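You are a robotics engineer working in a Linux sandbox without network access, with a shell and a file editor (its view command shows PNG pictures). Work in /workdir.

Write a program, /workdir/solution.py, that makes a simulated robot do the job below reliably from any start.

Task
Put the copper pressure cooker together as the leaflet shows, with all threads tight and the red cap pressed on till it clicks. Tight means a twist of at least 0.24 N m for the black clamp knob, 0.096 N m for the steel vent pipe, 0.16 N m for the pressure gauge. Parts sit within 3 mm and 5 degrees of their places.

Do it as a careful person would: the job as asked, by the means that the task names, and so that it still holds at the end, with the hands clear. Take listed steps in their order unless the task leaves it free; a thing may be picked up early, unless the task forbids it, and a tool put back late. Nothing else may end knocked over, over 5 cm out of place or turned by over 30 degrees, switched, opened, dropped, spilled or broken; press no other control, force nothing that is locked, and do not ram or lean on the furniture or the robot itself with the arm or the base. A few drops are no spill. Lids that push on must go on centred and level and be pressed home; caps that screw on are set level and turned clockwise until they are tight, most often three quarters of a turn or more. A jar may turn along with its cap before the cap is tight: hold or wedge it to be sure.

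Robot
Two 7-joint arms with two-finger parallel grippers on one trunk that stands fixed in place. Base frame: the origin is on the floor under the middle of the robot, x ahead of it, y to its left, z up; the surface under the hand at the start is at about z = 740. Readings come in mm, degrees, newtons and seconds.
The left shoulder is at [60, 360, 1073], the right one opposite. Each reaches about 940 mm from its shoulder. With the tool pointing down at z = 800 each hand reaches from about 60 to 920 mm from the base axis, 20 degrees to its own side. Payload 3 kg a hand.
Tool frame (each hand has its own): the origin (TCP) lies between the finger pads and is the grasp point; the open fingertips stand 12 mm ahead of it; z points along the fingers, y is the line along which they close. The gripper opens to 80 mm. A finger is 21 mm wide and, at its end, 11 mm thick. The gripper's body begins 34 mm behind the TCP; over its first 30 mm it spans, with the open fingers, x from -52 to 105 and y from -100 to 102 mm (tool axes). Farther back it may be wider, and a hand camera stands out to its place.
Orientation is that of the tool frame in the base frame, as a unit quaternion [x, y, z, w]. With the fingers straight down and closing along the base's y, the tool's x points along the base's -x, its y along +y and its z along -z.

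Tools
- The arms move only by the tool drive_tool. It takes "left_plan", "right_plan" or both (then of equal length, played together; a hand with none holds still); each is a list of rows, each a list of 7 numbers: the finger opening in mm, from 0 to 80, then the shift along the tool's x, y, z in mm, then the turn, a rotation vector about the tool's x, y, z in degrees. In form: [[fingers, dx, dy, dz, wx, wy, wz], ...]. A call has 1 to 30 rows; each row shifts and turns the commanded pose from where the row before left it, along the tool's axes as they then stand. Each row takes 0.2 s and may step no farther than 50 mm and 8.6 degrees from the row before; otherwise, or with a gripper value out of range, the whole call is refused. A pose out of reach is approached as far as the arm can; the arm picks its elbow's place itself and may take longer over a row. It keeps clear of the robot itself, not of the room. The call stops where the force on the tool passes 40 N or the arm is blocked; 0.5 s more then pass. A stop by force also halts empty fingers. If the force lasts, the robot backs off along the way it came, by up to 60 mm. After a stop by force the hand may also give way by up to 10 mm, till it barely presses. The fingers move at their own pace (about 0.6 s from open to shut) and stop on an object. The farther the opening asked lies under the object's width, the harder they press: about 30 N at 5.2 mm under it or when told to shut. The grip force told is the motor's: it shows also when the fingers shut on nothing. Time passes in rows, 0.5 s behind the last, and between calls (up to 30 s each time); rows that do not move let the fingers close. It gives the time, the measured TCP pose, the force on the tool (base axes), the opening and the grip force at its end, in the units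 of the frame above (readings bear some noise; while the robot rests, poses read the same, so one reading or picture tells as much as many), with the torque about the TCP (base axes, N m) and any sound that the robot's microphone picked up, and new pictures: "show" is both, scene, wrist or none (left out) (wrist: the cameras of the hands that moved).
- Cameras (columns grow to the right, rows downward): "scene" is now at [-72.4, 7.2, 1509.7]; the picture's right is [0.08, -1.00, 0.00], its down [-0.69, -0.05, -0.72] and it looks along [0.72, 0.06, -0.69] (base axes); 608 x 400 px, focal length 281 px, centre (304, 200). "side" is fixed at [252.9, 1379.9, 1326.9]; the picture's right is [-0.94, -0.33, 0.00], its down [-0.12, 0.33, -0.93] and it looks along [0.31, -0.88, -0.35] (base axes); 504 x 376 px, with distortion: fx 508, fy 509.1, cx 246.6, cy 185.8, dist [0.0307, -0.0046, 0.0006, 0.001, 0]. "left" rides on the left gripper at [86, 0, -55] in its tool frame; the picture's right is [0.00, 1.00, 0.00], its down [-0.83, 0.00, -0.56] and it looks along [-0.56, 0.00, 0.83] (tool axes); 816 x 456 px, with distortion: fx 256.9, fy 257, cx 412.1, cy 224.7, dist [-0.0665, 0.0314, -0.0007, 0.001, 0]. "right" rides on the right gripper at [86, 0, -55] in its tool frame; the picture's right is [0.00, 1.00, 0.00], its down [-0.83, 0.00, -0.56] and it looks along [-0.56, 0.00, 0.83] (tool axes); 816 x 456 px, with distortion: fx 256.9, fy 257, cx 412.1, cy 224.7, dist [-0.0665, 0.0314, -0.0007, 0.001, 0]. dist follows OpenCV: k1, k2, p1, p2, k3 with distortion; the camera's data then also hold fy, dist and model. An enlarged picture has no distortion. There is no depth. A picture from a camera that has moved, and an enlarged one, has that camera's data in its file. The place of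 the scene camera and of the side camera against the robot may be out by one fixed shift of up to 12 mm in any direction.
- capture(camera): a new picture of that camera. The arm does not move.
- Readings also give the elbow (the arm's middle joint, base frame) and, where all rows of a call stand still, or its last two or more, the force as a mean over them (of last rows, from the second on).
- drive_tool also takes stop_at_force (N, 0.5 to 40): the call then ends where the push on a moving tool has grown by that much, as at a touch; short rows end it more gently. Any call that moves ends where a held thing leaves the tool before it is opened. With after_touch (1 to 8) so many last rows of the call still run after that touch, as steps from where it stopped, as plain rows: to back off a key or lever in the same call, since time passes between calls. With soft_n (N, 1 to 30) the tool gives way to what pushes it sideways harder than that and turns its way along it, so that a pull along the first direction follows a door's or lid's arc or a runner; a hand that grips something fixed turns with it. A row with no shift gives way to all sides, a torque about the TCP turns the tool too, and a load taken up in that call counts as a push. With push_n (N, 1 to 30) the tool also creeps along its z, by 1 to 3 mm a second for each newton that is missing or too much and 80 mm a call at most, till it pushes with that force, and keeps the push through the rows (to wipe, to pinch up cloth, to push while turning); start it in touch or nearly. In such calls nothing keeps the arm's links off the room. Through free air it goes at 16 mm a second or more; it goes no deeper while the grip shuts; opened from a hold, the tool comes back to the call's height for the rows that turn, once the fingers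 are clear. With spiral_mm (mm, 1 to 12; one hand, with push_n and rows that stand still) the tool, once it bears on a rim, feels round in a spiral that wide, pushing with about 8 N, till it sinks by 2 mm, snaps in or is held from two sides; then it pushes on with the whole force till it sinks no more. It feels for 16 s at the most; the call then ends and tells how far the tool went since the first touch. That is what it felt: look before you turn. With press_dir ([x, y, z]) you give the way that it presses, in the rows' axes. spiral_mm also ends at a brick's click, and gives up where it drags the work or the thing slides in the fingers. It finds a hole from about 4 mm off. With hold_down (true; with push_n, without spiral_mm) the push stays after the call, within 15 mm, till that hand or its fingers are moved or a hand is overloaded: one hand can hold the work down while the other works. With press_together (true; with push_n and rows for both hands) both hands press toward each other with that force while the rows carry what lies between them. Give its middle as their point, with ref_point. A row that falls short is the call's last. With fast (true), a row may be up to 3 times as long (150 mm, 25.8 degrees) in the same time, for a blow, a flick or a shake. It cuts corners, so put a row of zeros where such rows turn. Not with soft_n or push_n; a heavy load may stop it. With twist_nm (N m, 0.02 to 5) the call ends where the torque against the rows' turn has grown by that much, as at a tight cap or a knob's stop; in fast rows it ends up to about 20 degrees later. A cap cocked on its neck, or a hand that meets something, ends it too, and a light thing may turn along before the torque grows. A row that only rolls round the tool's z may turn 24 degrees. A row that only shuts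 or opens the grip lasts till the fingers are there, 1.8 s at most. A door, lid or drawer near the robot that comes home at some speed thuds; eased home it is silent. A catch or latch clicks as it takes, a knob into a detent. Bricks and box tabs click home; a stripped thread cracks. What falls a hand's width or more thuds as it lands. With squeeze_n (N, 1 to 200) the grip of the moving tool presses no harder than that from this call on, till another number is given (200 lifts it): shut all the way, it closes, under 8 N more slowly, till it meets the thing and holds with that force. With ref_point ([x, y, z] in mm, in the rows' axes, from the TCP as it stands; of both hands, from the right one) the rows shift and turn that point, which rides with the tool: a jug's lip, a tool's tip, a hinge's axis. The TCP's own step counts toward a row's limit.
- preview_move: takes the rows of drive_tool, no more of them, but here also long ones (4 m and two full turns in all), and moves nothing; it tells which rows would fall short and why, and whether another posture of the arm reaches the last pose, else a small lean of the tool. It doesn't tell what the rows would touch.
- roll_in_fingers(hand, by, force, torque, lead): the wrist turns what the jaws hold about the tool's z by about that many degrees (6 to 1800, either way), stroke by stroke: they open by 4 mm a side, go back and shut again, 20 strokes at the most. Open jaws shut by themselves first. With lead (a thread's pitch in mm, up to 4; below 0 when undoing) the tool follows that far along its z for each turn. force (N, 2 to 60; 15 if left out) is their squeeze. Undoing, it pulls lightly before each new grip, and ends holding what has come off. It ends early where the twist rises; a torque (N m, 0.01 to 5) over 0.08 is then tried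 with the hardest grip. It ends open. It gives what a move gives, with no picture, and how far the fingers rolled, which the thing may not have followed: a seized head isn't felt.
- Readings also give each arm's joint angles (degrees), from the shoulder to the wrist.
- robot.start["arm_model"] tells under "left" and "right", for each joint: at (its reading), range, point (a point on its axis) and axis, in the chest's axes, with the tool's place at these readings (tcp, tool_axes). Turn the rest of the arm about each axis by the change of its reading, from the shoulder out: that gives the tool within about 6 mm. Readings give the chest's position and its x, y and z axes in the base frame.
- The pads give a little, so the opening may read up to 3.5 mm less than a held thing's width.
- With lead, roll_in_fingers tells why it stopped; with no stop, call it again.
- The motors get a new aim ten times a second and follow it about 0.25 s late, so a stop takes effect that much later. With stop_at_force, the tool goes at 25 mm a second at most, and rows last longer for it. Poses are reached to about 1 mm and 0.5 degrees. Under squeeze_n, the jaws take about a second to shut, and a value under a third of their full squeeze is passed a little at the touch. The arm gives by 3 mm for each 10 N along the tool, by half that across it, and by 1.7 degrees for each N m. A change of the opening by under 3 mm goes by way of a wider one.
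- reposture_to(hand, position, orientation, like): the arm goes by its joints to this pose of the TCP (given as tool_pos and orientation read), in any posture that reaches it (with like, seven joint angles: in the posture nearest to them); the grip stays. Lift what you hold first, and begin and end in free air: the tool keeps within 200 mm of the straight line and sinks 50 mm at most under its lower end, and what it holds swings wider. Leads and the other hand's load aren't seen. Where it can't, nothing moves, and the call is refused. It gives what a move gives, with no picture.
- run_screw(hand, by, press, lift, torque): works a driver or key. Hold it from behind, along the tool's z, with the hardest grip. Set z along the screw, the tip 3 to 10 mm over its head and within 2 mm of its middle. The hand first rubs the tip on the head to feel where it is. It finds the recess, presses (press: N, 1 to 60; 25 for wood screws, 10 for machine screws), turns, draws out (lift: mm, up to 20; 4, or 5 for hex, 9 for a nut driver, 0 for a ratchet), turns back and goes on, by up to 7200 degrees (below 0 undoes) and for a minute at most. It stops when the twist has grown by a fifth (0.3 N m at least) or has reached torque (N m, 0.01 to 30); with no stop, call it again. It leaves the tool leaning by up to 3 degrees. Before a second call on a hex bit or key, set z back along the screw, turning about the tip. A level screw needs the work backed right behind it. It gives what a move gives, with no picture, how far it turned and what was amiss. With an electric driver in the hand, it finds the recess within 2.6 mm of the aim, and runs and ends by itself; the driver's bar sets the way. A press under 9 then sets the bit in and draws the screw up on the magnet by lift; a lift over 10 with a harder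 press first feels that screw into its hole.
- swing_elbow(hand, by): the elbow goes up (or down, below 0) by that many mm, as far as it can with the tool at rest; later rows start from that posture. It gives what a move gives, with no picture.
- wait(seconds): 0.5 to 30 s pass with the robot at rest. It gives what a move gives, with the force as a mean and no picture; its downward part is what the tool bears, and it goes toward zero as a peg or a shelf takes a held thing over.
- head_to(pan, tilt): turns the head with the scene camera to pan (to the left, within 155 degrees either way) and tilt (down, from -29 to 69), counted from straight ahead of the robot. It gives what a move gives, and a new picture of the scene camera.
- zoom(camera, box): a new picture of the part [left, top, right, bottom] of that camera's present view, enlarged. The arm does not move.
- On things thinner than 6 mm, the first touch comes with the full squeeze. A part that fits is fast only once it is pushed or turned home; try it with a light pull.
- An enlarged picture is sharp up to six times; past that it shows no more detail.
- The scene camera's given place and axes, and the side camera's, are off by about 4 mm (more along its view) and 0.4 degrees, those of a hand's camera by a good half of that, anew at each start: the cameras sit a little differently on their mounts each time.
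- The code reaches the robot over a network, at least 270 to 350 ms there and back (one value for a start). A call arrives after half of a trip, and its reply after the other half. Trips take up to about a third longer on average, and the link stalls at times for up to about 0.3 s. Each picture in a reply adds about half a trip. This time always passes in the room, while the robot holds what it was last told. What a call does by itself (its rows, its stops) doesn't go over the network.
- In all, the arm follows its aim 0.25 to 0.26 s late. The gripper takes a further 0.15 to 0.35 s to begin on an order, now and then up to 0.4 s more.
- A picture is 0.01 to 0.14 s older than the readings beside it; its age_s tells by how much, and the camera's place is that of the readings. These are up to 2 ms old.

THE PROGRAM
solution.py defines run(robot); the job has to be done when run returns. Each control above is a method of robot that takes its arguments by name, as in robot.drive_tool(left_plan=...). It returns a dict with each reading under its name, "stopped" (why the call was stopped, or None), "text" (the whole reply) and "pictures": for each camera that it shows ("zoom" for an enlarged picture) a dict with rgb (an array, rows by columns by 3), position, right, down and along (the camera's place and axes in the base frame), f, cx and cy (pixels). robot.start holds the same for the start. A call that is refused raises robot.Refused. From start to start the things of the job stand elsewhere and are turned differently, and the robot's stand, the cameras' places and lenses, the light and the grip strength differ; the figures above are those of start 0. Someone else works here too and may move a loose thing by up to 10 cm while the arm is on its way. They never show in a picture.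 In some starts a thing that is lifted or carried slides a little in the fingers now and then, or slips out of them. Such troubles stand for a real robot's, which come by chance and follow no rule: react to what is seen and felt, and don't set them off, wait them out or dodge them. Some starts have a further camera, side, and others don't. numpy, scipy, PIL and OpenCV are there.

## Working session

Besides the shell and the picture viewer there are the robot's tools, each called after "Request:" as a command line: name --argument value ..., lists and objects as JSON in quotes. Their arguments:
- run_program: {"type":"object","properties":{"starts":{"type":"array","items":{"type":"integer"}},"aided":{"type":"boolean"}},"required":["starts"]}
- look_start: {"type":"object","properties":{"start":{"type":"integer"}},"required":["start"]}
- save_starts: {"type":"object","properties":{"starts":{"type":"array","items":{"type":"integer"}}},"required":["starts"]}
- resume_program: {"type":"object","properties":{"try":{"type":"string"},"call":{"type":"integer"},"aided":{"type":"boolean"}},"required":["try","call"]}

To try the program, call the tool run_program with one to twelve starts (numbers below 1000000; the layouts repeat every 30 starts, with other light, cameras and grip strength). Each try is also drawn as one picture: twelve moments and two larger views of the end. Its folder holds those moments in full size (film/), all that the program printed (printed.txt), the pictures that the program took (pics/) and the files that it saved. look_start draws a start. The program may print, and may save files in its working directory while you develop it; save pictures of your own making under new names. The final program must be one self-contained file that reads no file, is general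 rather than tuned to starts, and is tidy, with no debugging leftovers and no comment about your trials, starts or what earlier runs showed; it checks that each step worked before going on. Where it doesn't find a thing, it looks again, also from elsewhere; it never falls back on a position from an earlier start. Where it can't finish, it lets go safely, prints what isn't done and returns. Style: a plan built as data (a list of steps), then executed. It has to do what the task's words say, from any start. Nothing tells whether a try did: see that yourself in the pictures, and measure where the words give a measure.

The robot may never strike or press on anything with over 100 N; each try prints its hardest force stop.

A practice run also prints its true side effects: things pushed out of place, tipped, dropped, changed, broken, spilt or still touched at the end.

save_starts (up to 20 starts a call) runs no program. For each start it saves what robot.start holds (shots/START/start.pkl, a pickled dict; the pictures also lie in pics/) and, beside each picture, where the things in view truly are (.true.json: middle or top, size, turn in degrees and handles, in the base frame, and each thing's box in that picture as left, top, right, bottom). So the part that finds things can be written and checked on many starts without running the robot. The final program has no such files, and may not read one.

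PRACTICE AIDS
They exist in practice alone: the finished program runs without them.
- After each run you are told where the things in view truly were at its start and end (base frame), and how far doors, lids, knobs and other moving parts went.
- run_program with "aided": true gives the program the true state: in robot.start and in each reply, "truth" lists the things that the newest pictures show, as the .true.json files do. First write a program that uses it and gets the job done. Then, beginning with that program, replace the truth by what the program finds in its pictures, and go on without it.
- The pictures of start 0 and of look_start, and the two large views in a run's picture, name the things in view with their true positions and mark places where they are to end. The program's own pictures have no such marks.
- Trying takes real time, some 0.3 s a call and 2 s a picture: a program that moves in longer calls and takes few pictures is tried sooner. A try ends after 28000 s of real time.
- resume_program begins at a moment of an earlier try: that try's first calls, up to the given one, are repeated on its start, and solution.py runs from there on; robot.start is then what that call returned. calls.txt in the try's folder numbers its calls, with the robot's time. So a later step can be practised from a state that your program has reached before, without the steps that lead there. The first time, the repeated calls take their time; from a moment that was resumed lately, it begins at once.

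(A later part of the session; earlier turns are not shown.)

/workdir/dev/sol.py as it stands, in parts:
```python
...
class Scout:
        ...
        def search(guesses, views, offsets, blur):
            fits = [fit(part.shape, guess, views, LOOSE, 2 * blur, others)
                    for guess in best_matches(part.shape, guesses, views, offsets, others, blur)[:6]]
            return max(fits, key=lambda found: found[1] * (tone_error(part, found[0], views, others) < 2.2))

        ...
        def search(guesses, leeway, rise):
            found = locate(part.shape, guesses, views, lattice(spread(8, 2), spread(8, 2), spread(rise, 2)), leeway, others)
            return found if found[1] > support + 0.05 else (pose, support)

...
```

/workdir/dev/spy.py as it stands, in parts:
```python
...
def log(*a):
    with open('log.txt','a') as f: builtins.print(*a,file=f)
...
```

Request:
run_program --starts '[80,81,82,83,84,85,86,87,88,89]' --aided true

```text
start 80: the program ran to its end; ended at 1663 s after 770 calls; force stops 0; side effects: none; picture: runs/038_start80/film.png
truly, at the start (base frame, mm): copper cooker pot middle [740.0, 75.0, 800.0], turned -90.0 degrees; cross trivet middle [864.0, 298.0, 748.0], turned -45.0 degrees; steel steamer insert middle [889.0, -98.0, 771.0], turned -92.0 degrees; blue sealing ring middle [669.0, 362.0, 745.0], turned -73.0 degrees; steel cooker lid middle [690.0, -200.0, 764.0], turned -20.0 degrees; brass valve weight middle [648.0, 353.0, 753.0], turned -138.0 degrees; black clamp knob middle [642.0, 249.0, 749.0], turned 54.0 degrees; black clamp knob middle [781.0, 371.0, 749.0], turned 26.0 degrees; steel vent pipe middle [596.0, 163.0, 764.0], turned -98.0 degrees; red safety cap middle [545.0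, -17.0, 748.0], turned 167.0 degrees; pressure gauge middle [593.0, -50.0, 771.0], turned -90.0 degrees
truly, at the end (base frame, mm): copper cooker pot middle [739.0, 72.0, 800.0], turned -93.0 degrees; cross trivet middle [739.0, 71.0, 753.0], turned -93.0 degrees; steel steamer insert middle [740.0, 72.0, 792.0], turned -50.0 degrees; blue sealing ring middle [739.0, 73.0, 835.0], turned -106.0 degrees; steel cooker lid middle [739.0, 73.0, 858.0], turned -92.0 degrees; brass valve weight middle [711.0, 117.0, 884.0], turned -156.0 degrees; black clamp knob middle [744.0, 182.0, 854.0], turned -68.0 degrees; black clamp knob middle [734.0, -38.0, 854.0], turned 4.0 degrees; steel vent pipe middle [710.0, 117.0, 870.0], turned -40.0 degrees; red safety cap middle [707.0, 31.0, 862.0], turned 105.0 degrees; pressure gauge middle [792.0, 71.0, 877.0], turned 59.0 degrees

start 81: the program ran to its end; ended at 1901 s after 923 calls; force stops 0; side effects: none; picture: runs/038_start81/film.png
truly, at the start (base frame, mm): copper cooker pot middle [740.0, -66.0, 800.0], turned -90.0 degrees; cross trivet middle [885.0, 149.0, 748.0], turned -40.0 degrees; steel steamer insert middle [884.0, -237.0, 771.0], turned -80.0 degrees; blue sealing ring middle [710.0, 259.0, 745.0], turned -118.0 degrees; steel cooker lid middle [695.0, -375.0, 764.0], turned -22.0 degrees; brass valve weight middle [592.0, -65.0, 761.0], turned -83.0 degrees; black clamp knob middle [720.0, 271.0, 749.0], turned -80.0 degrees; black clamp knob middle [629.0, 125.0, 749.0], turned 45.0 degrees; steel vent pipe middle [585.0, 158.0, 756.0], turned 51.0 degrees; red safety cap middle [544.0, -130.0, 748.0], turned -30.0 degrees; pressure gauge middle [593.0, -191.0,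 771.0], turned -90.0 degrees
truly, at the end (base frame, mm): copper cooker pot middle [740.0, -67.0, 800.0], turned -92.0 degrees; cross trivet middle [740.0, -68.0, 753.0], turned -92.0 degrees; steel steamer insert middle [740.0, -66.0, 792.0], turned -52.0 degrees; blue sealing ring middle [740.0, -67.0, 835.0], turned -136.0 degrees; steel cooker lid middle [741.0, -67.0, 858.0], turned -92.0 degrees; brass valve weight middle [712.0, -22.0, 884.0], turned -9.0 degrees; black clamp knob middle [736.0, -177.0, 854.0], turned -121.0 degrees; black clamp knob middle [745.0, 43.0, 854.0], turned 14.0 degrees; steel vent pipe middle [712.0, -22.0, 870.0], turned 113.0 degrees; red safety cap middle [709.0, -109.0, 862.0], turned 44.0 degrees; pressure gauge middle [794.0, -69.0, 877.0], turned -41.0 degrees

start 82: the program ran to its end; ended at 1716 s after 833 calls; force stops 0; side effects: none; picture: runs/038_start82/film.png
truly, at the start (base frame, mm): copper cooker pot middle [740.0, 146.0, 800.0], turned -90.0 degrees; cross trivet middle [861.0, 375.0, 748.0], turned -52.0 degrees; steel steamer insert middle [885.0, -49.0, 771.0], turned -105.0 degrees; blue sealing ring middle [697.0, 402.0, 745.0], turned -84.0 degrees; steel cooker lid middle [696.0, -194.0, 764.0], turned -42.0 degrees; brass valve weight middle [600.0, 295.0, 761.0], turned -84.0 degrees; black clamp knob middle [713.0, 413.0, 749.0], turned 23.0 degrees; black clamp knob middle [632.0, 405.0, 751.0], turned -32.0 degrees; steel vent pipe middle [604.0, 362.0, 756.0], turned -13.0 degrees; red safety cap middle [587.0, 56.0, 756.0], turned -92.0 degrees; pressure gauge middle [577.0, -64.0, 763.0], turned 46.0 degrees
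truly, at the end (base frame, mm): copper cooker pot middle [740.0, 144.0, 800.0], turned -92.0 degrees; cross trivet middle [740.0, 145.0, 753.0], turned -92.0 degrees; steel steamer insert middle [740.0, 145.0, 792.0], turned -76.0 degrees; blue sealing ring middle [740.0, 145.0, 835.0], turned -115.0 degrees; steel cooker lid middle [740.0, 145.0, 858.0], turned -92.0 degrees; brass valve weight middle [711.0, 188.0, 884.0], turned -68.0 degrees; black clamp knob middle [744.0, 254.0, 854.0], turned -81.0 degrees; black clamp knob middle [736.0, 34.0, 854.0], turned -97.0 degrees; steel vent pipe middle [711.0, 189.0, 870.0], turned 23.0 degrees; red safety cap middle [708.0, 102.0, 862.0], turned 146.0 degrees; pressure gauge middle [793.0, 143.0, 877.0], turned 110.0 degrees

start 83: the program ran to its end; ended at 1722 s after 777 calls; force stops 0; side effects: none; picture: runs/038_start83/film.png
truly, at the start (base frame, mm): copper cooker pot middle [740.0, 146.0, 800.0], turned -90.0 degrees; cross trivet middle [849.0, 354.0, 748.0], turned -47.0 degrees; steel steamer insert middle [880.0, -62.0, 771.0], turned -103.0 degrees; blue sealing ring middle [685.0, 436.0, 745.0], turned -61.0 degrees; steel cooker lid middle [693.0, -250.0, 764.0], turned -80.0 degrees; brass valve weight middle [593.0, 121.0, 761.0], turned -90.0 degrees; black clamp knob middle [677.0, 419.0, 749.0], turned -143.0 degrees; black clamp knob middle [539.0, 377.0, 749.0], turned -48.0 degrees; steel vent pipe middle [601.0, 181.0, 764.0], turned -95.0 degrees; red safety cap middle [584.0, 343.0, 748.0], turned 168.0 degrees; pressure gauge middle [548.0, 4.0, 763.0], turned 90.0 degrees
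truly, at the end (base frame, mm): copper cooker pot middle [739.0, 145.0, 800.0], turned -91.0 degrees; cross trivet middle [739.0, 143.0, 753.0], turned -92.0 degrees; steel steamer insert middle [740.0, 145.0, 792.0], turned -60.0 degrees; blue sealing ring middle [739.0, 145.0, 835.0], turned -79.0 degrees; steel cooker lid middle [739.0, 146.0, 858.0], turned -91.0 degrees; brass valve weight middle [710.0, 189.0, 884.0], turned -137.0 degrees; black clamp knob middle [742.0, 255.0, 854.0], turned 110.0 degrees; black clamp knob middle [736.0, 35.0, 854.0], turned -63.0 degrees; steel vent pipe middle [710.0, 190.0, 870.0], turned -71.0 degrees; red safety cap middle [708.0, 103.0, 862.0], turned 137.0 degrees; pressure gauge middle [792.0, 144.0, 877.0], turned 140.0 degrees

start 84: the program ran to its end; ended at 1900 s after 888 calls; force stops 0; side effects: none; picture: runs/038_start84/film.png
truly, at the start (base frame, mm): copper cooker pot middle [740.0, 75.0, 800.0], turned -90.0 degrees; cross trivet middle [871.0, 297.0, 748.0], turned -48.0 degrees; steel steamer insert middle [885.0, -95.0, 771.0], turned -90.0 degrees; blue sealing ring middle [659.0, 370.0, 745.0], turned -86.0 degrees; steel cooker lid middle [699.0, -247.0, 764.0], turned -17.0 degrees; brass valve weight middle [657.0, 323.0, 753.0], turned -87.0 degrees; black clamp knob middle [787.0, 402.0, 749.0], turned 109.0 degrees; black clamp knob middle [564.0, 237.0, 753.0], turned -163.0 degrees; steel vent pipe middle [590.0, 172.0, 764.0], turned -70.0 degrees; red safety cap middle [630.0, 252.0, 748.0], turned 119.0 degrees; pressure gauge middle [593.0, -50.0, 771.0], turned -90.0 degrees
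truly, at the end (base frame, mm): copper cooker pot middle [738.0, 72.0, 800.0], turned -92.0 degrees; cross trivet middle [738.0, 72.0, 753.0], turned -92.0 degrees; steel steamer insert middle [738.0, 72.0, 792.0], turned -47.0 degrees; blue sealing ring middle [737.0, 72.0, 835.0], turned -117.0 degrees; steel cooker lid middle [738.0, 73.0, 858.0], turned -92.0 degrees; brass valve weight middle [710.0, 117.0, 884.0], turned -104.0 degrees; black clamp knob middle [733.0, -38.0, 854.0], turned 59.0 degrees; black clamp knob middle [742.0, 182.0, 854.0], turned 58.0 degrees; steel vent pipe middle [709.0, 117.0, 870.0], turned -39.0 degrees; red safety cap middle [706.0, 31.0, 862.0], turned 117.0 degrees; pressure gauge middle [791.0, 71.0, 877.0], turned 64.0 degrees
mount second knob: the second knob does not go down onto its seat.

start 85: the program ran to its end; ended at 1985 s after 924 calls; force stops 0; side effects: none; picture: runs/038_start85/film.png
truly, at the start (base frame, mm): copper cooker pot middle [740.0, 4.0, 800.0], turned -90.0 degrees; cross trivet middle [852.0, 213.0, 748.0], turned -45.0 degrees; steel steamer insert middle [885.0, -166.0, 771.0], turned -90.0 degrees; blue sealing ring middle [695.0, 336.0, 745.0], turned -106.0 degrees; steel cooker lid middle [689.0, -314.0, 764.0], turned -27.0 degrees; brass valve weight middle [592.0, 59.0, 761.0], turned -96.0 degrees; black clamp knob middle [548.0, 229.0, 749.0], turned -157.0 degrees; black clamp knob middle [611.0, 289.0, 751.0], turned -94.0 degrees; steel vent pipe middle [645.0, 209.0, 756.0], turned 127.0 degrees; red safety cap middle [593.0, -71.0, 756.0], turned -90.0 degrees; pressure gauge middle [593.0, -121.0, 771.0], turned -90.0 degrees
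truly, at the end (base frame, mm): copper cooker pot middle [742.0, 6.0, 800.0], turned -93.0 degrees; cross trivet middle [742.0, 5.0, 753.0], turned -93.0 degrees; steel steamer insert middle [742.0, 6.0, 792.0], turned -64.0 degrees; blue sealing ring middle [741.0, 6.0, 835.0], turned -140.0 degrees; steel cooker lid middle [743.0, 6.0, 858.0], turned -93.0 degrees; brass valve weight middle [715.0, 51.0, 884.0], turned -130.0 degrees; black clamp knob middle [736.0, -104.0, 854.0], turned 157.0 degrees; black clamp knob middle [748.0, 116.0, 854.0], turned 155.0 degrees; steel vent pipe middle [714.0, 51.0, 870.0], turned -175.0 degrees; red safety cap middle [710.0, -35.0, 862.0], turned -65.0 degrees; pressure gauge middle [795.0, 4.0, 877.0], turned -57.0 degrees

start 86: the program ran to its end; ended at 1794 s after 801 calls; force stops 0; side effects: none; picture: runs/038_start86/film.png
truly, at the start (base frame, mm): copper cooker pot middle [740.0, 4.0, 800.0], turned -90.0 degrees; cross trivet middle [835.0, 209.0, 748.0], turned -45.0 degrees; steel steamer insert middle [889.0, -184.0, 771.0], turned -87.0 degrees; blue sealing ring middle [673.0, 304.0, 745.0], turned -98.0 degrees; steel cooker lid middle [667.0, -394.0, 764.0], turned 123.0 degrees; brass valve weight middle [654.0, 269.0, 753.0], turned -165.0 degrees; black clamp knob middle [714.0, 301.0, 749.0], turned -97.0 degrees; black clamp knob middle [575.0, 146.0, 757.0], turned 153.0 degrees; steel vent pipe middle [542.0, 231.0, 756.0], turned 41.0 degrees; red safety cap middle [598.0, -135.0, 756.0], turned 126.0 degrees; pressure gauge middle [545.0, -89.0, 763.0], turned -73.0 degrees
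truly, at the end (base frame, mm): copper cooker pot middle [740.0, 2.0, 800.0], turned -93.0 degrees; cross trivet middle [740.0, 4.0, 753.0], turned -2.0 degrees; steel steamer insert middle [741.0, 3.0, 792.0], turned -59.0 degrees; blue sealing ring middle [740.0, 2.0, 835.0], turned -115.0 degrees; steel cooker lid middle [741.0, 3.0, 858.0], turned -92.0 degrees; brass valve weight middle [712.0, 47.0, 884.0], turned 177.0 degrees; black clamp knob middle [735.0, -107.0, 854.0], turned -75.0 degrees; black clamp knob middle [745.0, 112.0, 854.0], turned 118.0 degrees; steel vent pipe middle [712.0, 47.0, 870.0], turned 102.0 degrees; red safety cap middle [708.0, -39.0, 862.0], turned 139.0 degrees; pressure gauge middle [794.0, 1.0, 877.0], turned -56.0 degrees

start 87: the program ran to its end; ended at 1902 s after 887 calls; force stops 0; side effects: none; picture: runs/038_start87/film.png
truly, at the start (base frame, mm): copper cooker pot middle [740.0, 4.0, 800.0], turned -90.0 degrees; cross trivet middle [856.0, 197.0, 748.0], turned -48.0 degrees; steel steamer insert middle [870.0, -189.0, 771.0], turned -103.0 degrees; blue sealing ring middle [687.0, 313.0, 745.0], turned -58.0 degrees; steel cooker lid middle [686.0, -368.0, 764.0], turned 126.0 degrees; brass valve weight middle [554.0, -194.0, 753.0], turned 125.0 degrees; black clamp knob middle [593.0, 129.0, 757.0], turned -90.0 degrees; black clamp knob middle [632.0, 181.0, 749.0], turned 91.0 degrees; steel vent pipe middle [662.0, 326.0, 756.0], turned -37.0 degrees; red safety cap middle [602.0, 255.0, 748.0], turned -167.0 degrees; pressure gauge middle [630.0, -174.0, 763.0], turned 124.0 degrees
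truly, at the end (base frame, mm): copper cooker pot middle [742.0, 5.0, 800.0], turned -94.0 degrees; cross trivet middle [741.0, 6.0, 753.0], turned -94.0 degrees; steel steamer insert middle [741.0, 6.0, 792.0], turned -76.0 degrees; blue sealing ring middle [742.0, 5.0, 835.0], turned -61.0 degrees; steel cooker lid middle [742.0, 5.0, 858.0], turned -94.0 degrees; brass valve weight middle [715.0, 51.0, 884.0], turned 137.0 degrees; black clamp knob middle [735.0, -105.0, 854.0], turned -149.0 degrees; black clamp knob middle [750.0, 115.0, 854.0], turned -41.0 degrees; steel vent pipe middle [715.0, 50.0, 870.0], turned 6.0 degrees; red safety cap middle [708.0, -36.0, 862.0], turned 174.0 degrees; pressure gauge middle [795.0, 1.0, 877.0], turned 157.0 degrees
mount trivet: the trivet is not where it was.

start 88: the program ran to its end; ended at 2093 s after 974 calls; force stops 0; side effects: none; picture: runs/038_start88/film.png
truly, at the start (base frame, mm): copper cooker pot middle [740.0, 4.0, 800.0], turned -90.0 degrees; cross trivet middle [855.0, 208.0, 748.0], turned -35.0 degrees; steel steamer insert middle [885.0, -166.0, 771.0], turned -90.0 degrees; blue sealing ring middle [664.0, 324.0, 745.0], turned -92.0 degrees; steel cooker lid middle [695.0, -319.0, 764.0], turned -23.0 degrees; brass valve weight middle [643.0, 173.0, 753.0], turned -119.0 degrees; black clamp knob middle [652.0, 311.0, 749.0], turned 132.0 degrees; black clamp knob middle [693.0, 233.0, 751.0], turned 70.0 degrees; steel vent pipe middle [559.0, 182.0, 756.0], turned 74.0 degrees; red safety cap middle [593.0, -71.0, 756.0], turned -90.0 degrees; pressure gauge middle [593.0, -121.0, 771.0], turned -90.0 degrees
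truly, at the end (base frame, mm): copper cooker pot middle [740.0, 3.0, 800.0], turned -91.0 degrees; cross trivet middle [740.0, 4.0, 753.0], turned -92.0 degrees; steel steamer insert middle [740.0, 3.0, 792.0], turned -76.0 degrees; blue sealing ring middle [740.0, 3.0, 835.0], turned -108.0 degrees; steel cooker lid middle [740.0, 3.0, 858.0], turned -91.0 degrees; brass valve weight middle [711.0, 46.0, 884.0], turned 180.0 degrees; black clamp knob middle [737.0, -107.0, 854.0], turned 145.0 degrees; black clamp knob middle [742.0, 113.0, 854.0], turned -38.0 degrees; steel vent pipe middle [711.0, 47.0, 870.0], turned 130.0 degrees; red safety cap middle [709.0, -40.0, 862.0], turned -61.0 degrees; pressure gauge middle [793.0, 1.0, 877.0], turned -61.0 degrees
mount vent pipe: the vent pipe is not where it was.

start 89: the program ran to its end; ended at 689 s after 234 calls; force stops 0; side effects: none; picture: runs/038_start89/film.png
truly, at the start (base frame, mm): copper cooker pot middle [740.0, 146.0, 800.0], turned -90.0 degrees; cross trivet middle [887.0, 378.0, 748.0], turned -52.0 degrees; steel steamer insert middle [885.0, -24.0, 771.0], turned -90.0 degrees; blue sealing ring middle [690.0, 422.0, 745.0], turned -78.0 degrees; steel cooker lid middle [700.0, -149.0, 764.0], turned -25.0 degrees; brass valve weight middle [562.0, 382.0, 753.0], turned 118.0 degrees; black clamp knob middle [546.0, 282.0, 749.0], turned -168.0 degrees; black clamp knob middle [681.0, 326.0, 751.0], turned -62.0 degrees; steel vent pipe middle [716.0, 435.0, 756.0], turned -82.0 degrees; red safety cap middle [541.0, -11.0, 748.0], turned -151.0 degrees; pressure gauge middle [593.0, 21.0, 771.0], turned -90.0 degrees
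truly, at the end (base frame, mm): copper cooker pot middle [740.0, 146.0, 800.0], turned -90.0 degrees; cross trivet middle [742.0, 154.0, 756.0], turned -90.0 degrees; steel steamer insert middle [885.0, -24.0, 771.0], turned -90.0 degrees; blue sealing ring middle [690.0, 422.0, 745.0], turned -78.0 degrees; steel cooker lid middle [700.0, -149.0, 764.0], turned -25.0 degrees; brass valve weight middle [562.0, 382.0, 753.0], turned 118.0 degrees; black clamp knob middle [546.0, 282.0, 749.0], turned -168.0 degrees; black clamp knob middle [681.0, 326.0, 751.0], turned -62.0 degrees; steel vent pipe middle [716.0, 435.0, 756.0], turned -82.0 degrees; red safety cap middle [541.0, -11.0, 748.0], turned -151.0 degrees; pressure gauge middle [593.0, 21.0, 771.0], turned -90.0 degrees
mount trivet: the left hand was stopped on its way.
mount trivet: no hand can move the trivet from where it is.
mount trivet: no hand can move the trivet from where it is.
mount trivet: no hand can move the trivet from where it is.
mount trivet: no hand can move the trivet from where it is.
mount trivet: no hand can move the trivet from where it is.
Not done: mount trivet; centre trivet; mount insert; centre insert; mount ring; mount lid; mount first knob; screw first knob; mount second knob; screw second knob; screw first knob; screw second knob; screw first knob; mount vent pipe; screw vent pipe; mount cap; press cap; mount gauge; screw gauge; mount weight
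```

```bash
cd /workdir; sed -n '/MOUNT trivet/,$p' runs/038_start89/log.txt | cut -c1-220 | head -50; ls runs/038_start89 | head -60
```

```text
[158s c56 cpu66] MOUNT trivet
[158s c56 cpu94]   move trivet l16/16(5) w25 at [786. 588. 740.]
[191s c58 cpu94]   track trivet [887.6 378.1 740. ] T0.3 y38.0 d[0.6 0.7 0.1] r[-0.2 -0.1 -0.4] s0.76
[195s c60 cpu95]   track trivet [887.5 378.1 740. ] T0.2 y37.9 d[-0.1  0.   0.1] r[-0.2 -0.1 -0.1] s0.71
[202s c63 cpu95]   lower 12.0 touch=False F[ 0.7 -0.2  0.6] [885.5 379.  762.3]
[209s c68 cpu95]   hold trivet  d[ 0.5 -0.  -0.5] r[ 0.  -0.1  0.2] s0.66 w24.2
[213s c70 cpu95]   hold trivet  d[-0.2 -0.   0.7] r[ 0.2 -3.4  0. ] s0.70 w24.3
[218s c72 cpu95]   lower 18.0 touch=True F[0.1 0.7 0.3] load [785.2 588.1 740.5] T0.1 y38.3
[222s c74 cpu96]   move trivet l0/0d36(26) w25 at [740.  145.5 744.4]
[226s c76 cpu97]   track trivet [785.6 588.  740.1] T0.0 y38.5 d[ 0.4 -0.1 -0.4] r[-0.  -0.   0.2] s0.73
[230s c78 cpu97]   track trivet [785.6 588.  740. ] T0.2 y38.5 d[ 0.1 -0.1 -0.3] r[-0.1 -0.1 -0. ] s0.74
[237s c81 cpu97]   lower 12.0 touch=False F[0.  0.2 0.4] [785.9 587.  763.9]
[242s c85 cpu97]   hold trivet  d[-0.   0.1  4. ] r[0.2 0.  0.2] s0.65 w23.7
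[248s c86 cpu98]    ! drive_tool ['heard: thud', 'stopped in row 19 (left hand): the held thing left the tool; the commanded pose is now the measured one']
[248s c86 cpu98]   TROUBLE the left hand was stopped on its way
[248s c86 cpu98] RECOVER 
[288s c111 cpu98]   large pot [740.2 145.2 739.4] T0.3 y-90.1
[288s c111 cpu99]   large ring [690.6 422.2 739.5] T0.1 y-0.0
[288s c111 cpu99]   large lid [ 700.  -149.3  739.6] T0.2 y-24.9
[288s c111 cpu99]   large insert [885.2 -25.3 739.6] T0.4 y0.0
[307s c117 cpu113]   fallen trivet [742.  154.4 749.3] T2.3 y0.1  TRUE trivet [742.0, 154.0, 756.0] y-90.0 T3 err[-0.   0.1  1. ]
[307s c117 cpu113]   large trivet [742.  154.4 749.3] T2.3 y0.1
[307s c117 cpu113]   large board [593.5 145.6 739.6] T0.1 y-90.1
[307s c117 cpu113]   large leaflet [1014.2  150.2  739.8] T0.1 y0.1
[307s c117 cpu116] MOUNT trivet
[307s c117 cpu148]   TROUBLE no hand can move the trivet from where it is
[307s c117 cpu148] RECOVER 
[378s c142 cpu149]   large pot [740.  145.2 739.6] T0.4 y-90.2
[378s c142 cpu149]   large ring [690.7 422.1 739.3] T0.1 y0.0
[378s c142 cpu149]   large lid [ 699.9 -149.4  740.2] T0.2 y-24.9
[378s c142 cpu150]   large insert [885.4 -25.3 739.4] T0.5 y-0.0
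[395s c147 cpu163]   fallen trivet [742.  154.4 750. ] T2.1 y0.2  TRUE trivet [742.0, 154.0, 756.0] y-90.0 T3 err[-0.1  0.1  1.7]
[395s c147 cpu163]   large trivet [742.  154.4 750. ] T2.1 y0.2
[395s c147 cpu163]   large board [594.  145.7 739.7] T0.1 y-90.1
[395s c147 cpu164]   large leaflet [1014.1  150.6  739.7] T0.1 y0.0
[395s c147 cpu167] MOUNT trivet
[395s c147 cpu198]   TROUBLE no hand can move the trivet from where it is
[395s c147 cpu198] RECOVER 
[466s c171 cpu199]   large pot [740.1 145.4 739.3] T0.3 y-90.0
[466s c171 cpu199]   large ring [690.5 422.2 739.4] T0.2 y0.0
[466s c171 cpu199]   large lid [ 700.  -149.4  739.6] T0.2 y-24.8
[466s c171 cpu200]   large insert [885.4 -25.3 739.4] T0.6 y0.0
[482s c176 cpu213]   fallen trivet [742.  154.2 749.7] T2.2 y0.2  TRUE trivet [742.0, 154.0, 756.0] y-90.0 T3 err[-0.1 -0.1  1.3]
[482s c176 cpu213]   large trivet [742.  154.2 749.7] T2.2 y0.2
[482s c176 cpu213]   large board [593.4 145.7 739.5] T0.2 y-90.0
[482s c176 cpu214]   large leaflet [1014.7  150.3  739.6] T0.2 y0.3
[482s c176 cpu217] MOUNT trivet
[482s c176 cpu249]   TROUBLE no hand can move the trivet from where it is
[482s c176 cpu249] RECOVER 
[548s c198 cpu250]   large pot [740.1 145.4 739.4] T0.3 y-90.1
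calls.txt
d0033_id_first_knob.jpg
d0039_id_second_knob.jpg
d0043_id_weight.jpg
d0048_id_cap.jpg
d0052_id_gauge.jpg
d0056_id_vent_pipe.jpg
d0058_track_trivet.jpg
d0060_track_trivet.jpg
d0068_hold_trivet.jpg
d0070_hold_trivet.jpg
d0076_track_trivet.jpg
d0078_track_trivet.jpg
d0085_hold_trivet.jpg
film
film.png
log.txt
pics
printed.txt
solution.py
views.pkl
```

View /workdir/runs/038_start89/film.png

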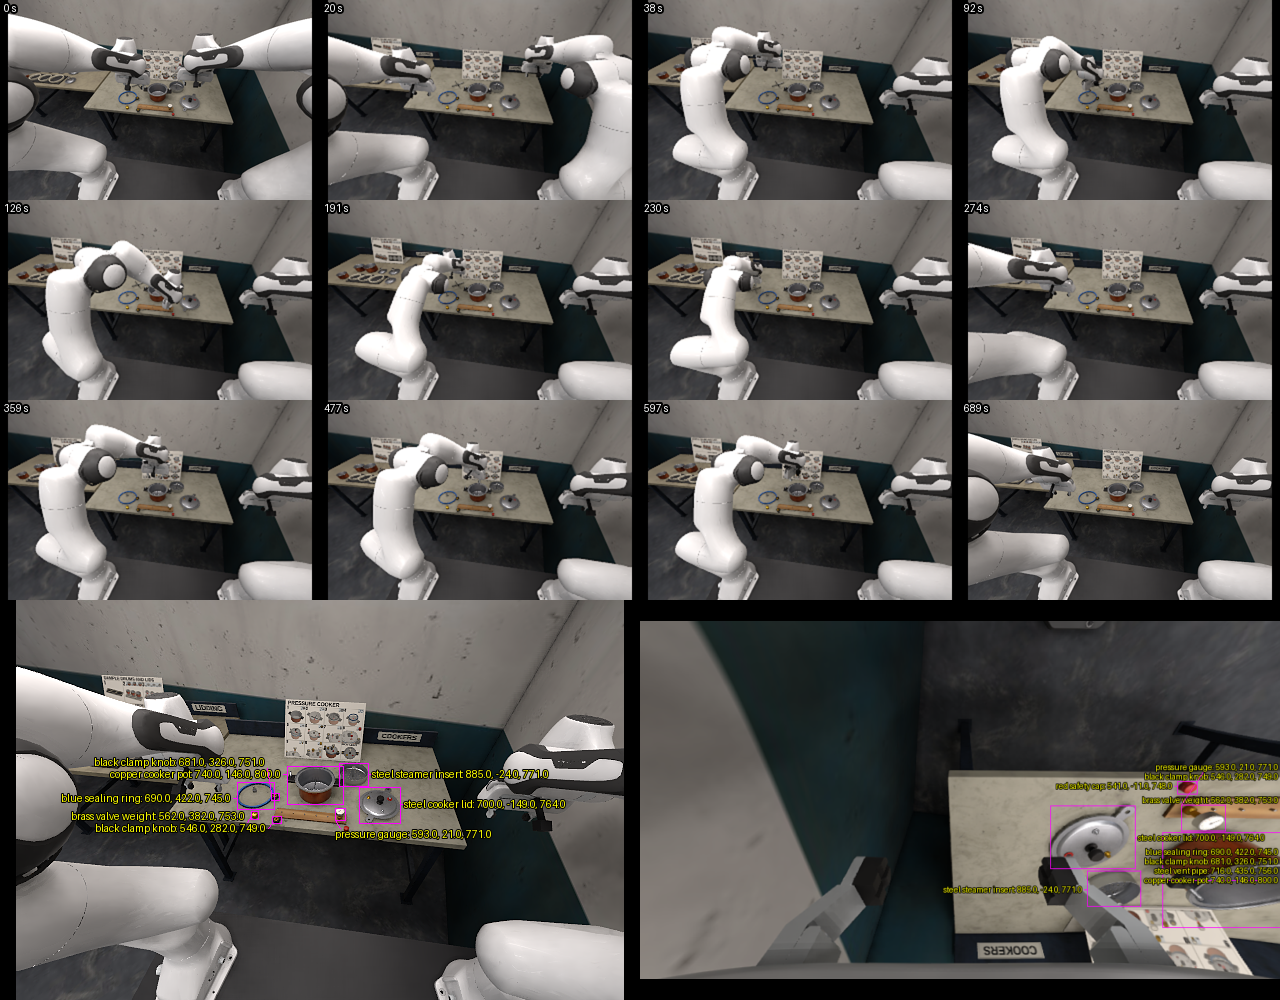

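```bash
cd /workdir; grep -n "PAD_MIDDLE *=" src/*.py; python - <<'EOF'
import re,glob,numpy as np
n=0;starts=0;rows=[]
for f in sorted(glob.glob('runs/0[23][0-9]_*/log.txt')):
    L=open(f).read().splitlines(); starts+=1; forced='DROPS' in (L[0] if L else '')
    idx={}; ev=[]
    for i,l in enumerate(L):
        if '  move ' in l: k=0; mv=re.search(r'w([\d.]+) at',l)[1] if re.search(r'w([\d.]+) at',l) else '?'
        m=re.search(r'\[(\d+)s.*hold (\S+(?: \S+)?)  d\[([^\]]*)\] r\[([^\]]*)\] s(\S+)',l)
        if m:
            d=np.array(m[3].split(),float); r=np.array(m[4].split(),float); n+=1; k+=1
            if 'FAILED' not in l and np.linalg.norm(d)>2.2 and float(m[5])>.45: ev.append(f"{m[1]}s {m[2]}#{k} w{mv} d{d.round(0).tolist()} r{np.linalg.norm(r):.0f}")
        if 'left the tool' in l: ev.append('OUT '+l.split(']')[0][1:].split()[0])
    if ev: print(f.split('/')[1].replace('start',''),'F' if forced else '',' | '.join(ev))
print(n,starts)
EOF
```

```text
src/e_camera.py:11:PAD_MIDDLE = 3.7
027_17  1571s gauge#2 w37.9 d[2.0, 0.0, 7.0] r1
027_2  220s trivet#1 w3.5 d[-3.0, -0.0, 3.0] r2 | 226s trivet#2 w3.5 d[-2.0, 0.0, 4.0] r3 | 303s insert#2 w19.7 d[2.0, 0.0, 4.0] r0 | 478s lid#2 w31.4 d[-0.0, -0.0, 5.0] r0 | 923s second knob#2 w35.8 d[-0.0, -0.0, 3.0] r9 | OUT 1359s
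028_14  108s insert#2 w2 d[-1.0, -0.0, 3.0] r1
028_8  219s insert#4 w19.7 d[-2.0, 0.0, -6.0] r15 | 769s insert#1 w19.7 d[-2.0, 0.0, 1.0] r2
029_37  299s insert#2 w19.7 d[3.0, -0.0, 6.0] r0 | 303s insert#3 w19.7 d[3.0, -0.0, 6.0] r0 | OUT 367s | 791s second knob#2 w35.8 d[-3.0, 0.0, 8.0] r1 | 796s second knob#3 w35.8 d[4.0, -0.0, -4.0] r13
029_8  437s ring#2 w9 d[0.0, 0.0, 7.0] r2 | 515s lid#2 w31.4 d[2.0, 0.0, 7.0] r3
030_18 F 812s second knob#2 w35.8 d[-0.0, -0.0, 5.0] r0
030_19 F 459s ring#2 w9 d[-3.0, 0.0, 8.0] r3 | 1243s vent pipe#1 w19.8 d[-7.0, -1.0, 4.0] r9
030_30 F OUT 562s | OUT 639s
030_31 F 590s ring#2 w9 d[-0.0, -0.0, 2.0] r1
030_32 F 565s lid#4 w31.4 d[2.0, 0.0, 3.0] r1 | 1772s gauge#2 w37.9 d[1.0, 0.0, 5.0] r0
032_19 F 458s ring#2 w9 d[-3.0, 0.0, 8.0] r2
032_32 F OUT 256s
032_36 F OUT 239s | 506s first knob#1 w35.8 d[-0.0, -0.0, 6.0] r2 | 563s ring#2 w9 d[1.0, -0.0, 6.0] r2
033_21  375s insert#2 w19.7 d[1.0, -0.0, 5.0] r0 | OUT 430s
033_22  406s trivet#2 w3.5 d[0.0, -0.0, 3.0] r8
033_25  1195s vent pipe#1 w19.8 d[2.0, 0.0, -4.0] r4
033_26  490s lid#2 w31.4 d[-0.0, 0.0, 5.0] r3
033_27  OUT 248s | 1612s gauge#2 w37.9 d[1.0, -0.0, 5.0] r0
033_29  518s ring#2 w9 d[-2.0, 0.0, 6.0] r2
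035_14  199s trivet#4 w26.4 d[-2.0, 0.0, 1.0] r0
035_16  357s insert#4 w3.5 d[-4.0, -0.0, 2.0] r0
035_2  346s insert#4 w3.5 d[-4.0, -0.0, 2.0] r0 | 350s insert#5 w3.5 d[3.0, 0.0, -0.0] r1
035_22  267s trivet#2 w25 d[-0.0, -0.0, 3.0] r1
035_23  199s trivet#4 w19.7 d[-7.0, -0.0, 3.0] r0
035_7  198s trivet#4 w19.7 d[-4.0, 0.0, 2.0] r0 | 352s insert#4 w3.5 d[-2.0, 0.0, 1.0] r1
036_2  228s trivet#3 w3.5 d[-3.0, -0.0, 1.0] r1 | OUT 728s | OUT 922s
036_5  380s trivet#15 w3.5 d[-4.0, -0.0, 1.0] r1
037_2  OUT 359s
037_21  236s trivet#2 w3.5 d[1.0, 0.0, 3.0] r2 | 508s insert#2 w19.7 d[0.0, -0.0, 9.0] r0
038_89  242s trivet#1 w25 d[-0.0, 0.0, 4.0] r0 | OUT 248s
2269 83
```

```bash
cd /workdir; cat dev/droptest.py; sed -n 1,30p src/e_camera.py; grep -h "hold trivet" runs/037_*/log.txt runs/038_*/log.txt | cut -c1-120 | awk '{$1="";$2="";$3="";print}' | head -70
```

```text
# ---- dev: how far the trivet lands from where it is let go
def experiment(robot):
    cell=Cell(robot); f=Fitter(cell); f.scout.survey(); p=cell.parts['trivet']
    st=f.planner.stopovers(p,0)[0]; home=standing(place_of(st.pose),0)
    f.put_down(f.fetch(p,[Station(cell,p,home)]))
    kinds={'B':(grips([(0,0,19.5)],25,yaws=(45,),leans=(8,)),40),'B5':(grips([(0,0,19.5)],25,yaws=(45,),leans=(5,)),38),'C':(grips([(16,0,19.5)],3.5,leans=(8,)),40),'D':(grips([(0,0,19.5)],25,yaws=(45,),leans=(16,)),46),'E':(grips([(0,0,19.5)],25,yaws=(45,),leans=(0,)),48)}
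    for rep in range(4):
        for k,(G,drop) in kinds.items():
            try:
                m=f.planner.cheapest(G,[Station(cell,p,p.pose)]); arm=m.arm
                f.take(p,m)
                H=lambda: p.motion(arm.pose@cell.hold,raised(home,drop))@arm.pose
                arm.move(H(),5); f.scout.check_hold(); arm.settle(H(),0.4); f.scout.check_hold()
                P=arm.pose@cell.hold; yaw=arm.kinematics.twist(arm.pose); w=arm.width
                f.let_go(); p.pose=raised(levelled(P),-drop)
                v=[f.scout.look_at(p)]; arm.move(raised(arm.aim,50)@turn(Z*20)); v.append(f.scout.look_at(p))
                f.renew(p,v,False)
                log('RESULT',k,carry(turn(-Z*yaw),p.middle-carry(P,p.shape.middle))[:2],'spin %.1f tilt %.1f w %.1f'%(turn_of(p.pose@inverse(P))[2],tilt_of(P),w))
            except Trouble as e:
                log('RESULT',k,e); f.recover(); f.scout.survey()
run=spied(experiment)


# ---------------------------------------------------------------------------------------------
# The hand and its camera
# ---------------------------------------------------------------------------------------------

TOLD_MOUNT = frame(Rotation.from_euler("xyz", [-34.2, 0, 90], degrees=True).as_matrix(), [85.6, 0, -54.4])
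PAD_EDGES = np.array([[(9.31, 9.09, -4.5), (9.31, 9.09, 8.5)], [(8.0, 7.77, -5.92), (-8.0, 7.77, -5.92)],
                      [(-8.78, 0.7, -5.15), (-8.84, 6.0, -5.27)], [(5.8, 1.0, 12.17), (5.89, 7.3, 12.28)],
                      [(9.36, 13.89, -4.5), (9.29, 13.78, 8.5)]])
PAD_MIDDLE = 3.7
PALM = block((-21, 21), (-102, 102), (-100, -33))
HAND = Shape(block((-34, 34), (-102, 102), (-62, -33)), block((-34, 34), (-108, 108), (-100, -62)),
             block((-56, 46), (-79, 79), (-100, -39)), cylinder(50, -240, -100))
HAND_POINTS = np.concatenate([
    HAND.skin(9), carry(turn(X * 90), Prism([(46, -100), (90, -84), (108, -69), (89, -47), (80, -51), (46, -51)], -17, 17).surface(8))])
NARROWEST_ZOOM = 136


def finger_blocks(width, half=9.3, steps=((0, 13.6, -5, 12.5), (7.5, 19, -13, -5), (11, 25, -33, -13))):
    return [block((-half, half), side * (width / 2 + np.array(step[:2])), step[2:]) for side in (1, -1) for step in steps]


@functools.lru_cache(32)
def finger_points(width):
    """Points round the room that the fingers take up."""
    return Shape(*finger_blocks(width, 11, ((0, 12, -1.5, 12.3), (0, 22.3, -33, -1.5)))).skin(4.5)


def pad_outline(pose):
   hold trivet d[ 0.2 1. -0.2] r[ 0.2 -0.1 0.1] s0.74 w23.9
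   hold trivet d[ 0. 0. -0.] r[-0. -0.1 -0.1] s0.70 w23.8
   hold trivet d[ 0. 0. -0.] r[0.1 0. 0. ] s0.78 w23.8
   hold trivet d[ 0.1 0.5 -0.3] r[ 0. -0.2 -0.3] s0.68 w23.9
   hold trivet d[-0. -0. -0.] r[-0. -0.1 0. ] s0.68 w24.2
   hold trivet d[ 0.1 0. -0.1] r[ 0.2 -0. 0.1] s0.72 w24.2
   hold trivet d[ 0.5 -0.3 -0.5] r[ 0.1 -0.2 0.1] s0.66 w24.6
   hold trivet d[-0. -0. 0.1] r[-0.5 -0.1 -0.3] s0.65 w24.6
   hold trivet d[ 0.1 0. -0.1] r[ 0.1 -0.1 -0. ] s0.62 w24.9
   hold trivet d[-0.1 -0.1 0.2] r[ 0. -0.4 0. ] s0.70 w1.9
   hold trivet d[-0. -0. 0.1] r[ 0. -0. 0.] s0.84 w1.9
   hold trivet d[-0.4 -0.7 -0.6] r[ 0.1 -0.3 0. ] s0.81 w24.5
   hold trivet d[-0. -0. -0.] r[ 0.1 -0.1 0.1] s0.72 w24.5
   hold trivet d[ 0. 0. -0.] r[-0. -0. -0.] s0.75 w24.5
   hold trivet d[-1. 0. 0.7] r[-0.2 0.2 -0.1] s0.77 w2.2
   hold trivet d[0.6 0. 2.6] r[-0.1 1.9 -0. ] s0.83 w2.2
   hold trivet d[ 0.5 -0. 0.1] r[-0.2 -0.1 -0.1] s0.76 w24.1
   hold trivet d[-0.4 0. 1.7] r[-0.2 -4. 0. ] s0.74 w23.9
   hold trivet d[ 0. 0. -0.] r[-0.1 -0. -0. ] s0.77 w23.7
   hold trivet d[-0.4 0. 0.3] r[-0.1 0.1 -0.2] s0.66 w23.4
   hold trivet d[ 0. -0. -0.1] r[ 0.4 -0.2 0.2] s0.66 w23.4
   hold trivet d[ 0.1 0. -0. ] r[ 0.2 -0. 0.1] s0.74 w23.4
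   hold trivet d[ 0.8 0.2 -0.9] r[-0.1 -0.3 0.1] s0.73 w1.9
   hold trivet d[ 0.1 0. -0. ] r[-0.1 0.1 -0.1] s0.75 w1.9
   hold trivet d[ 0.4 0.2 -0.6] r[ 0. -0.1 0.1] s0.70 w23.9
   hold trivet d[ 0.1 -0. -0.1] r[-0. -0.1 -0. ] s0.73 w23.9
   hold trivet d[ 0. 0. -0.] r[ 0. -0. 0.] s0.72 w23.8
   hold trivet d[-0.4 0.2 0.2] r[-0.1 0.2 -0.3] s0.77 w1.6
   hold trivet d[ 0. -0. -0.] r[-0.1 -0.6 0.1] s0.76 w1.6
   hold trivet d[-0.5 -0.1 0.2] r[ 0.1 -0.1 -0.2] s0.76 w23.8
   hold trivet d[-0. 0. -0.] r[ 0. -0.1 0. ] s0.75 w23.8
   hold trivet d[ 0. 0. -0.] r[ 0.1 -0. 0. ] s0.77 w23.8
   hold trivet d[ 0.3 0.6 -0.2] r[ 0.2 -0.2 0.3] s0.56 w23.5
   hold trivet d[ 0.1 -0. -0. ] r[-0.3 -0.2 -0.2] s0.69 w23.5
   hold trivet d[ 0. 0. -0.1] r[ 0. -0. 0.] s0.68 w23.4
   hold trivet d[-0. -0.5 -0.2] r[-0.4 0.4 0.1] s0.74 w1.9
   hold trivet d[-0. -0. -0.] r[-0.2 0. -0. ] s0.80 w1.9
   hold trivet d[-0.2 -0.7 -0.4] r[-0.3 -0.3 -0.4] s0.76 w23.8
   hold trivet d[-0. -0. 0.] r[-0. -0.1 -0. ] s0.68 w23.7
   hold trivet d[ 0.1 0. -0. ] r[ 0. -0. 0.] s0.71 w23.7
   hold trivet d[-0.2 0.5 -0.7] r[ 0.2 -0.4 0.1] s0.70 w23.8
   hold trivet d[ 0. -0. -0.] r[-0.2 -0.1 -0.1] s0.75 w23.8
   hold trivet d[ 0.1 0. -0.1] r[ 0.2 -0.1 0.1] s0.70 w23.8
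   hold trivet d[-0.2 -0.2 -0.3] r[-0.5 -0.1 -0.6] s0.68 w23.7
   hold trivet d[ 0.4 -0.1 -0.3] r[ 0.5 -0.1 0.4] s0.67 w23.7
   hold trivet d[ 0.1 -0. -0.1] r[ 0.2 -0.1 0.1] s0.77 w23.7
   hold trivet d[0. 0.5 0.9] r[ 0.2 -0.3 0. ] s0.56 w23.4
   hold trivet d[-0. -0.1 -0. ] r[-0.3 -0.1 -0.2] s0.63 w23.4
   hold trivet d[ 0.1 0. -0.1] r[ 0.2 -0.1 0.1] s0.65 w23.2
   hold trivet d[ 0.7 -0.1 -1. ] r[ 0. -0.4 -0.2] s0.66 w23.8
   hold trivet d[ 0.6 -0. -0.4] r[-0. -0.2 0. ] s0.74 w23.7
   hold trivet d[ 0.1 0. -0.1] r[-0. -0. -0.] s0.71 w23.7
   hold trivet d[ 0.3 -0.3 -0.9] r[0. 0.1 0.3] s0.74 w23.6
   hold trivet d[-0. -0. -0.] r[-0.1 -0. -0.1] s0.76 w23.5
   hold trivet d[ 0. 0. -0.] r[ 0. -0. 0.] s0.86 w23.5
   hold trivet d[-0.3 0. 0.1] r[-0.3 0.5 -0. ] s0.74 w2.1
   hold trivet d[-0. 0. 0.] r[-0.3 -0. -0. ] s0.78 w2.1
   hold trivet d[ 0.4 -0.7 -0. ] r[-0.5 0. -0.7] s0.70 w23.6
   hold trivet d[-0. 0. -0.1] r[ 0.2 -0.1 0.1] s0.72 w23.6
   hold trivet d[ 0.1 0. -0.1] r[ 0.1 -0. 0.1] s0.78 w23.6
   hold trivet d[-1. 0.3 -0.1] r[-0. -0.4 -0.2] s0.64 w23.8
   hold trivet d[-0. -0. 0.] r[-0. -0.1 -0. ] s0.71 w23.6
   hold trivet d[ 0.1 0. -0.1] r[-0.1 -0. -0. ] s0.71 w23.6
   hold trivet d[ 0.5 -0. -0.5] r[ 0. -0.1 0.2] s0.66 w24.2
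   hold trivet d[-0.2 -0. 0.7] r[ 0.2 -3.4 0. ] s0.70 w24.3
   hold trivet d[-0. 0.1 4. ] r[0.2 0. 0.2] s0.65 w23.7
```

```bash
cd /workdir; sed -n '/MOUNT second knob/,/SCREW second/p' runs/038_start84/log.txt | cut -c1-200 | grep -v "large\|  id " | head -70
```

```text
[699s c319 cpu162] MOUNT second knob
[699s c319 cpu163]   move second knob l0/0s165(2) w35.8 at [739.3 -39.  853.8]
[710s c321 cpu163]   track second knob [786.3 402.9 740.7] T0.3 y-11.0 d[-1.   0.5  0.9] r[-0.  -0.3 -0.8] s0.72
[715s c323 cpu164]   track second knob [785.8 403.3 741.6] T0.9 y-11.1 d[-0.5  0.3  1.2] r[ 0.8  0.3 -0.1] s0.71
[724s c326 cpu164]   lower 12.0 touch=False F[ 0.4 -0.1  0.2] [785.  403.3 760.6]
[731s c332 cpu165]   hold second knob  d[-0.1 -0.3 -0.1] r[-0.  -0.5 -0.2] s0.91 w34.6
[738s c335 cpu167]   track lid [740.7  75.4 834.1] T0.1 y-89.9 d[-0.   0.   0.1] r[0. 0. 0.] s0.70
[738s c336 cpu168]   hold second knob  d[-0.1 -0.   0. ] r[ 0.  0. -0.] s0.92 w34.6
[744s c339 cpu170]   track lid [740.7  75.4 834.2] T0.2 y-89.8 d[-0. -0.  0.] r[0. 0. 0.] s0.70
[744s c340 cpu172]   hold second knob  d[-0.  0.  0.] r[-0. -0.  0.] s0.90 w34.6
[754s c343 cpu172]   lower 16.6 touch=True F[-0.3 -0.7  0.1] load [738.3 -38.3 861.3] T0.4 y-15.9
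[757s c344 cpu172]   wind 119 T-0.040 F[ 0.3 -1.   3.9] w34.6 gf39.5 off[ 0.4 -0.4 19.4]
[761s c345 cpu172]   STIR 1.0 [738.5 -38.7 861.3] T0.7 y-134.8 [1.7 0.1 2.7]
[763s c346 cpu172]   lower 13.5 touch=True F[-1.2 -0.7  0.6] load [738.6 -38.7 861.2] T0.8 y-134.8
[768s c347 cpu172]   STIR 1.8 [738.5 -38.8 861.2] T0.7 y-134.8 [-0.2 -0.9  2.6]
[769s c348 cpu172]   lower 13.4 touch=True F[-0.7 -0.1  1.3] load [738.1 -38.6 861.2] T0.7 y-134.8
[774s c349 cpu172]   STIR 2.6 [737.6 -38.3 861.4] T0.8 y-135.2 [ 0.6 -1.3  2.9]
[776s c350 cpu172]   lower 13.6 touch=True F[0.4 0.9 0.6] load [737.6 -38.3 861.4] T0.9 y-135.2
[780s c351 cpu172]   STIR 1.5 [738.  -38.5 861.4] T0.8 y-134.9 [0.6 0.7 2.2]
[782s c352 cpu172]   lower 13.6 touch=True F[0.6 0.2 1.2] load [737.8 -38.2 861.4] T0.8 y-134.9
[791s c356 cpu174]   track lid [740.7  75.3 834. ] T0.1 y-90.0 d[ 0. -0. -0.] r[-0. -0. -0.] s0.70
[791s c357 cpu175]   hold second knob  d[0. 0. 0.] r[-0.   0.1 -0.1] s0.90 w34.6
[798s c360 cpu178]   track lid [740.6  75.2 834.1] T0.1 y-90.0 d[ 0. -0.  0.] r[0. 0. 0.] s0.68
[798s c361 cpu180]   hold second knob  d[ 0.  0. -0.] r[-0.   0.  -0.1] s0.90 w34.6
[809s c364 cpu180]   lower 16.5 touch=True F[ 0.1 -0.4  0.5] load [738.  -38.5 861.3] T0.2 y-15.9
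[812s c365 cpu180]   wind 119 T0.031 F[0.4 0.9 5. ] w34.6 gf39.4 off[ 0.6 -0.2 19.4]
[816s c366 cpu180]   STIR 1.0 [738.5 -38.9 861.3] T0.7 y-134.8 [-0.5  0.4  2.8]
[818s c367 cpu180]   lower 13.6 touch=True F[ 0.4 -0.2  0. ] load [738.2 -38.8 861.4] T0.8 y-134.8
[823s c368 cpu180]   STIR 1.8 [737.9 -39.1 861.3] T0.5 y-135.2 [ 0.2 -0.6  3.1]
[824s c369 cpu180]   lower 13.6 touch=True F[-0.8 -0.3  1.5] load [737.5 -39.  861.4] T0.5 y-135.2
[829s c370 cpu180]   STIR 2.6 [737.4 -39.3 861.4] T0.4 y-135.2 [ 0.1 -1.2  2.3]
[831s c371 cpu180]   lower 13.7 touch=True F[-1.1  0.1  0.8] load [737.8 -39.  861.4] T0.4 y-135.2
[835s c372 cpu180]   STIR 1.5 [738.4 -39.7 861.2] T0.8 y-135.0 [-0.5 -1.1  2.1]
[837s c373 cpu180]   lower 13.5 touch=True F[ 0.2 -0.1  1.2] load [738.3 -39.6 861.3] T0.9 y-134.9
[841s c374 cpu180]   TROUBLE the second knob does not go down onto its seat
[841s c374 cpu180] RECOVER 
[855s c377 cpu181]   lower 50.0 touch=True F[-0.4  0.2  0.4] load [787.3 403.3 741.1] T0.2 y-11.4
[911s c405 cpu194] MOUNT second knob
[911s c405 cpu195]   move second knob l0/0s165(2) w35.8 at [738.3 -36.9 853.8]
[921s c407 cpu196]   track second knob [787.8 403.1 741. ] T0.4 y-11.6 d[-0.7  0.5  1.3] r[-0.  -0.4 -0.9] s0.75
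[926s c409 cpu197]   track second knob [787.8 403.  740.7] T0.3 y-11.6 d[-0.  -0.1 -0.3] r[ 0.1 -0.3  0. ] s0.69
[934s c413 cpu197]   lower 12.0 touch=False F[0.5 0.1 0. ] [787.6 403.1 756.2]
[940s c417 cpu198]   hold second knob  d[ 0.5  0.1 -0.6] r[-0.  -0.4 -0.1] s0.87 w34.8
[947s c420 cpu200]   track lid [740.8  75.6 834.1] T0.1 y-89.9 d[-0.  0. -0.] r[-0.1 -0.  -0. ] s0.69
[947s c421 cpu202]   hold second knob  d[-0.  0.  0.] r[ 0.   0.  -0.1] s0.89 w34.8
[954s c424 cpu204]   track lid [740.8  75.5 834.1] T0.1 y-89.9 d[ 0.  0. -0.] r[-0. -0. -0.] s0.68
[954s c425 cpu205]   hold second knob  d[ 0.  0. -0.] r[-0.  0. -0.] s0.88 w34.8
[963s c427 cpu205]   lower 16.8 touch=True F[0.1 0.4 0. ] load [738.5 -35.4 859.2] T0.3 y-16.2
[966s c428 cpu205]   wind 119 T-0.018 F[0.3 1.4 3.5] w34.8 gf38.6 off[ 1.1 -0.8 10.1]
[966s c428 cpu205]   set_on [110.2   1.1 113.1] T0.5 y-44.4 F [0.3 1.4 3.5]  
[981s c437 cpu208]   track lid [740.5  74.7 833.8] T0.2 y-90.5 d[ 0.  0. -0.] r[ 0.  0. -0.] s0.72
[981s c437 cpu210]   track second knob [739.1 -36.5 852. ] T0.5 y-135.5 d[ 1.8  0.3 -1.8] r[-0.2 -0.3  0.2] s0.68
[981s c437 cpu210]   INSPECTED second knob [ 0.9  0.2 -1.5] [0.  0.1 0. ]  TRUE second knob [739.0, -36.0, 862.0] y-15.0 T0 err[-0.  -0.4 -0.7]  TRUE pot [740.0, 74.0, 800.0] y-90.0 T0 err[-0.2 -0.7  
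[981s c437 cpu210] SCREW second knob
```

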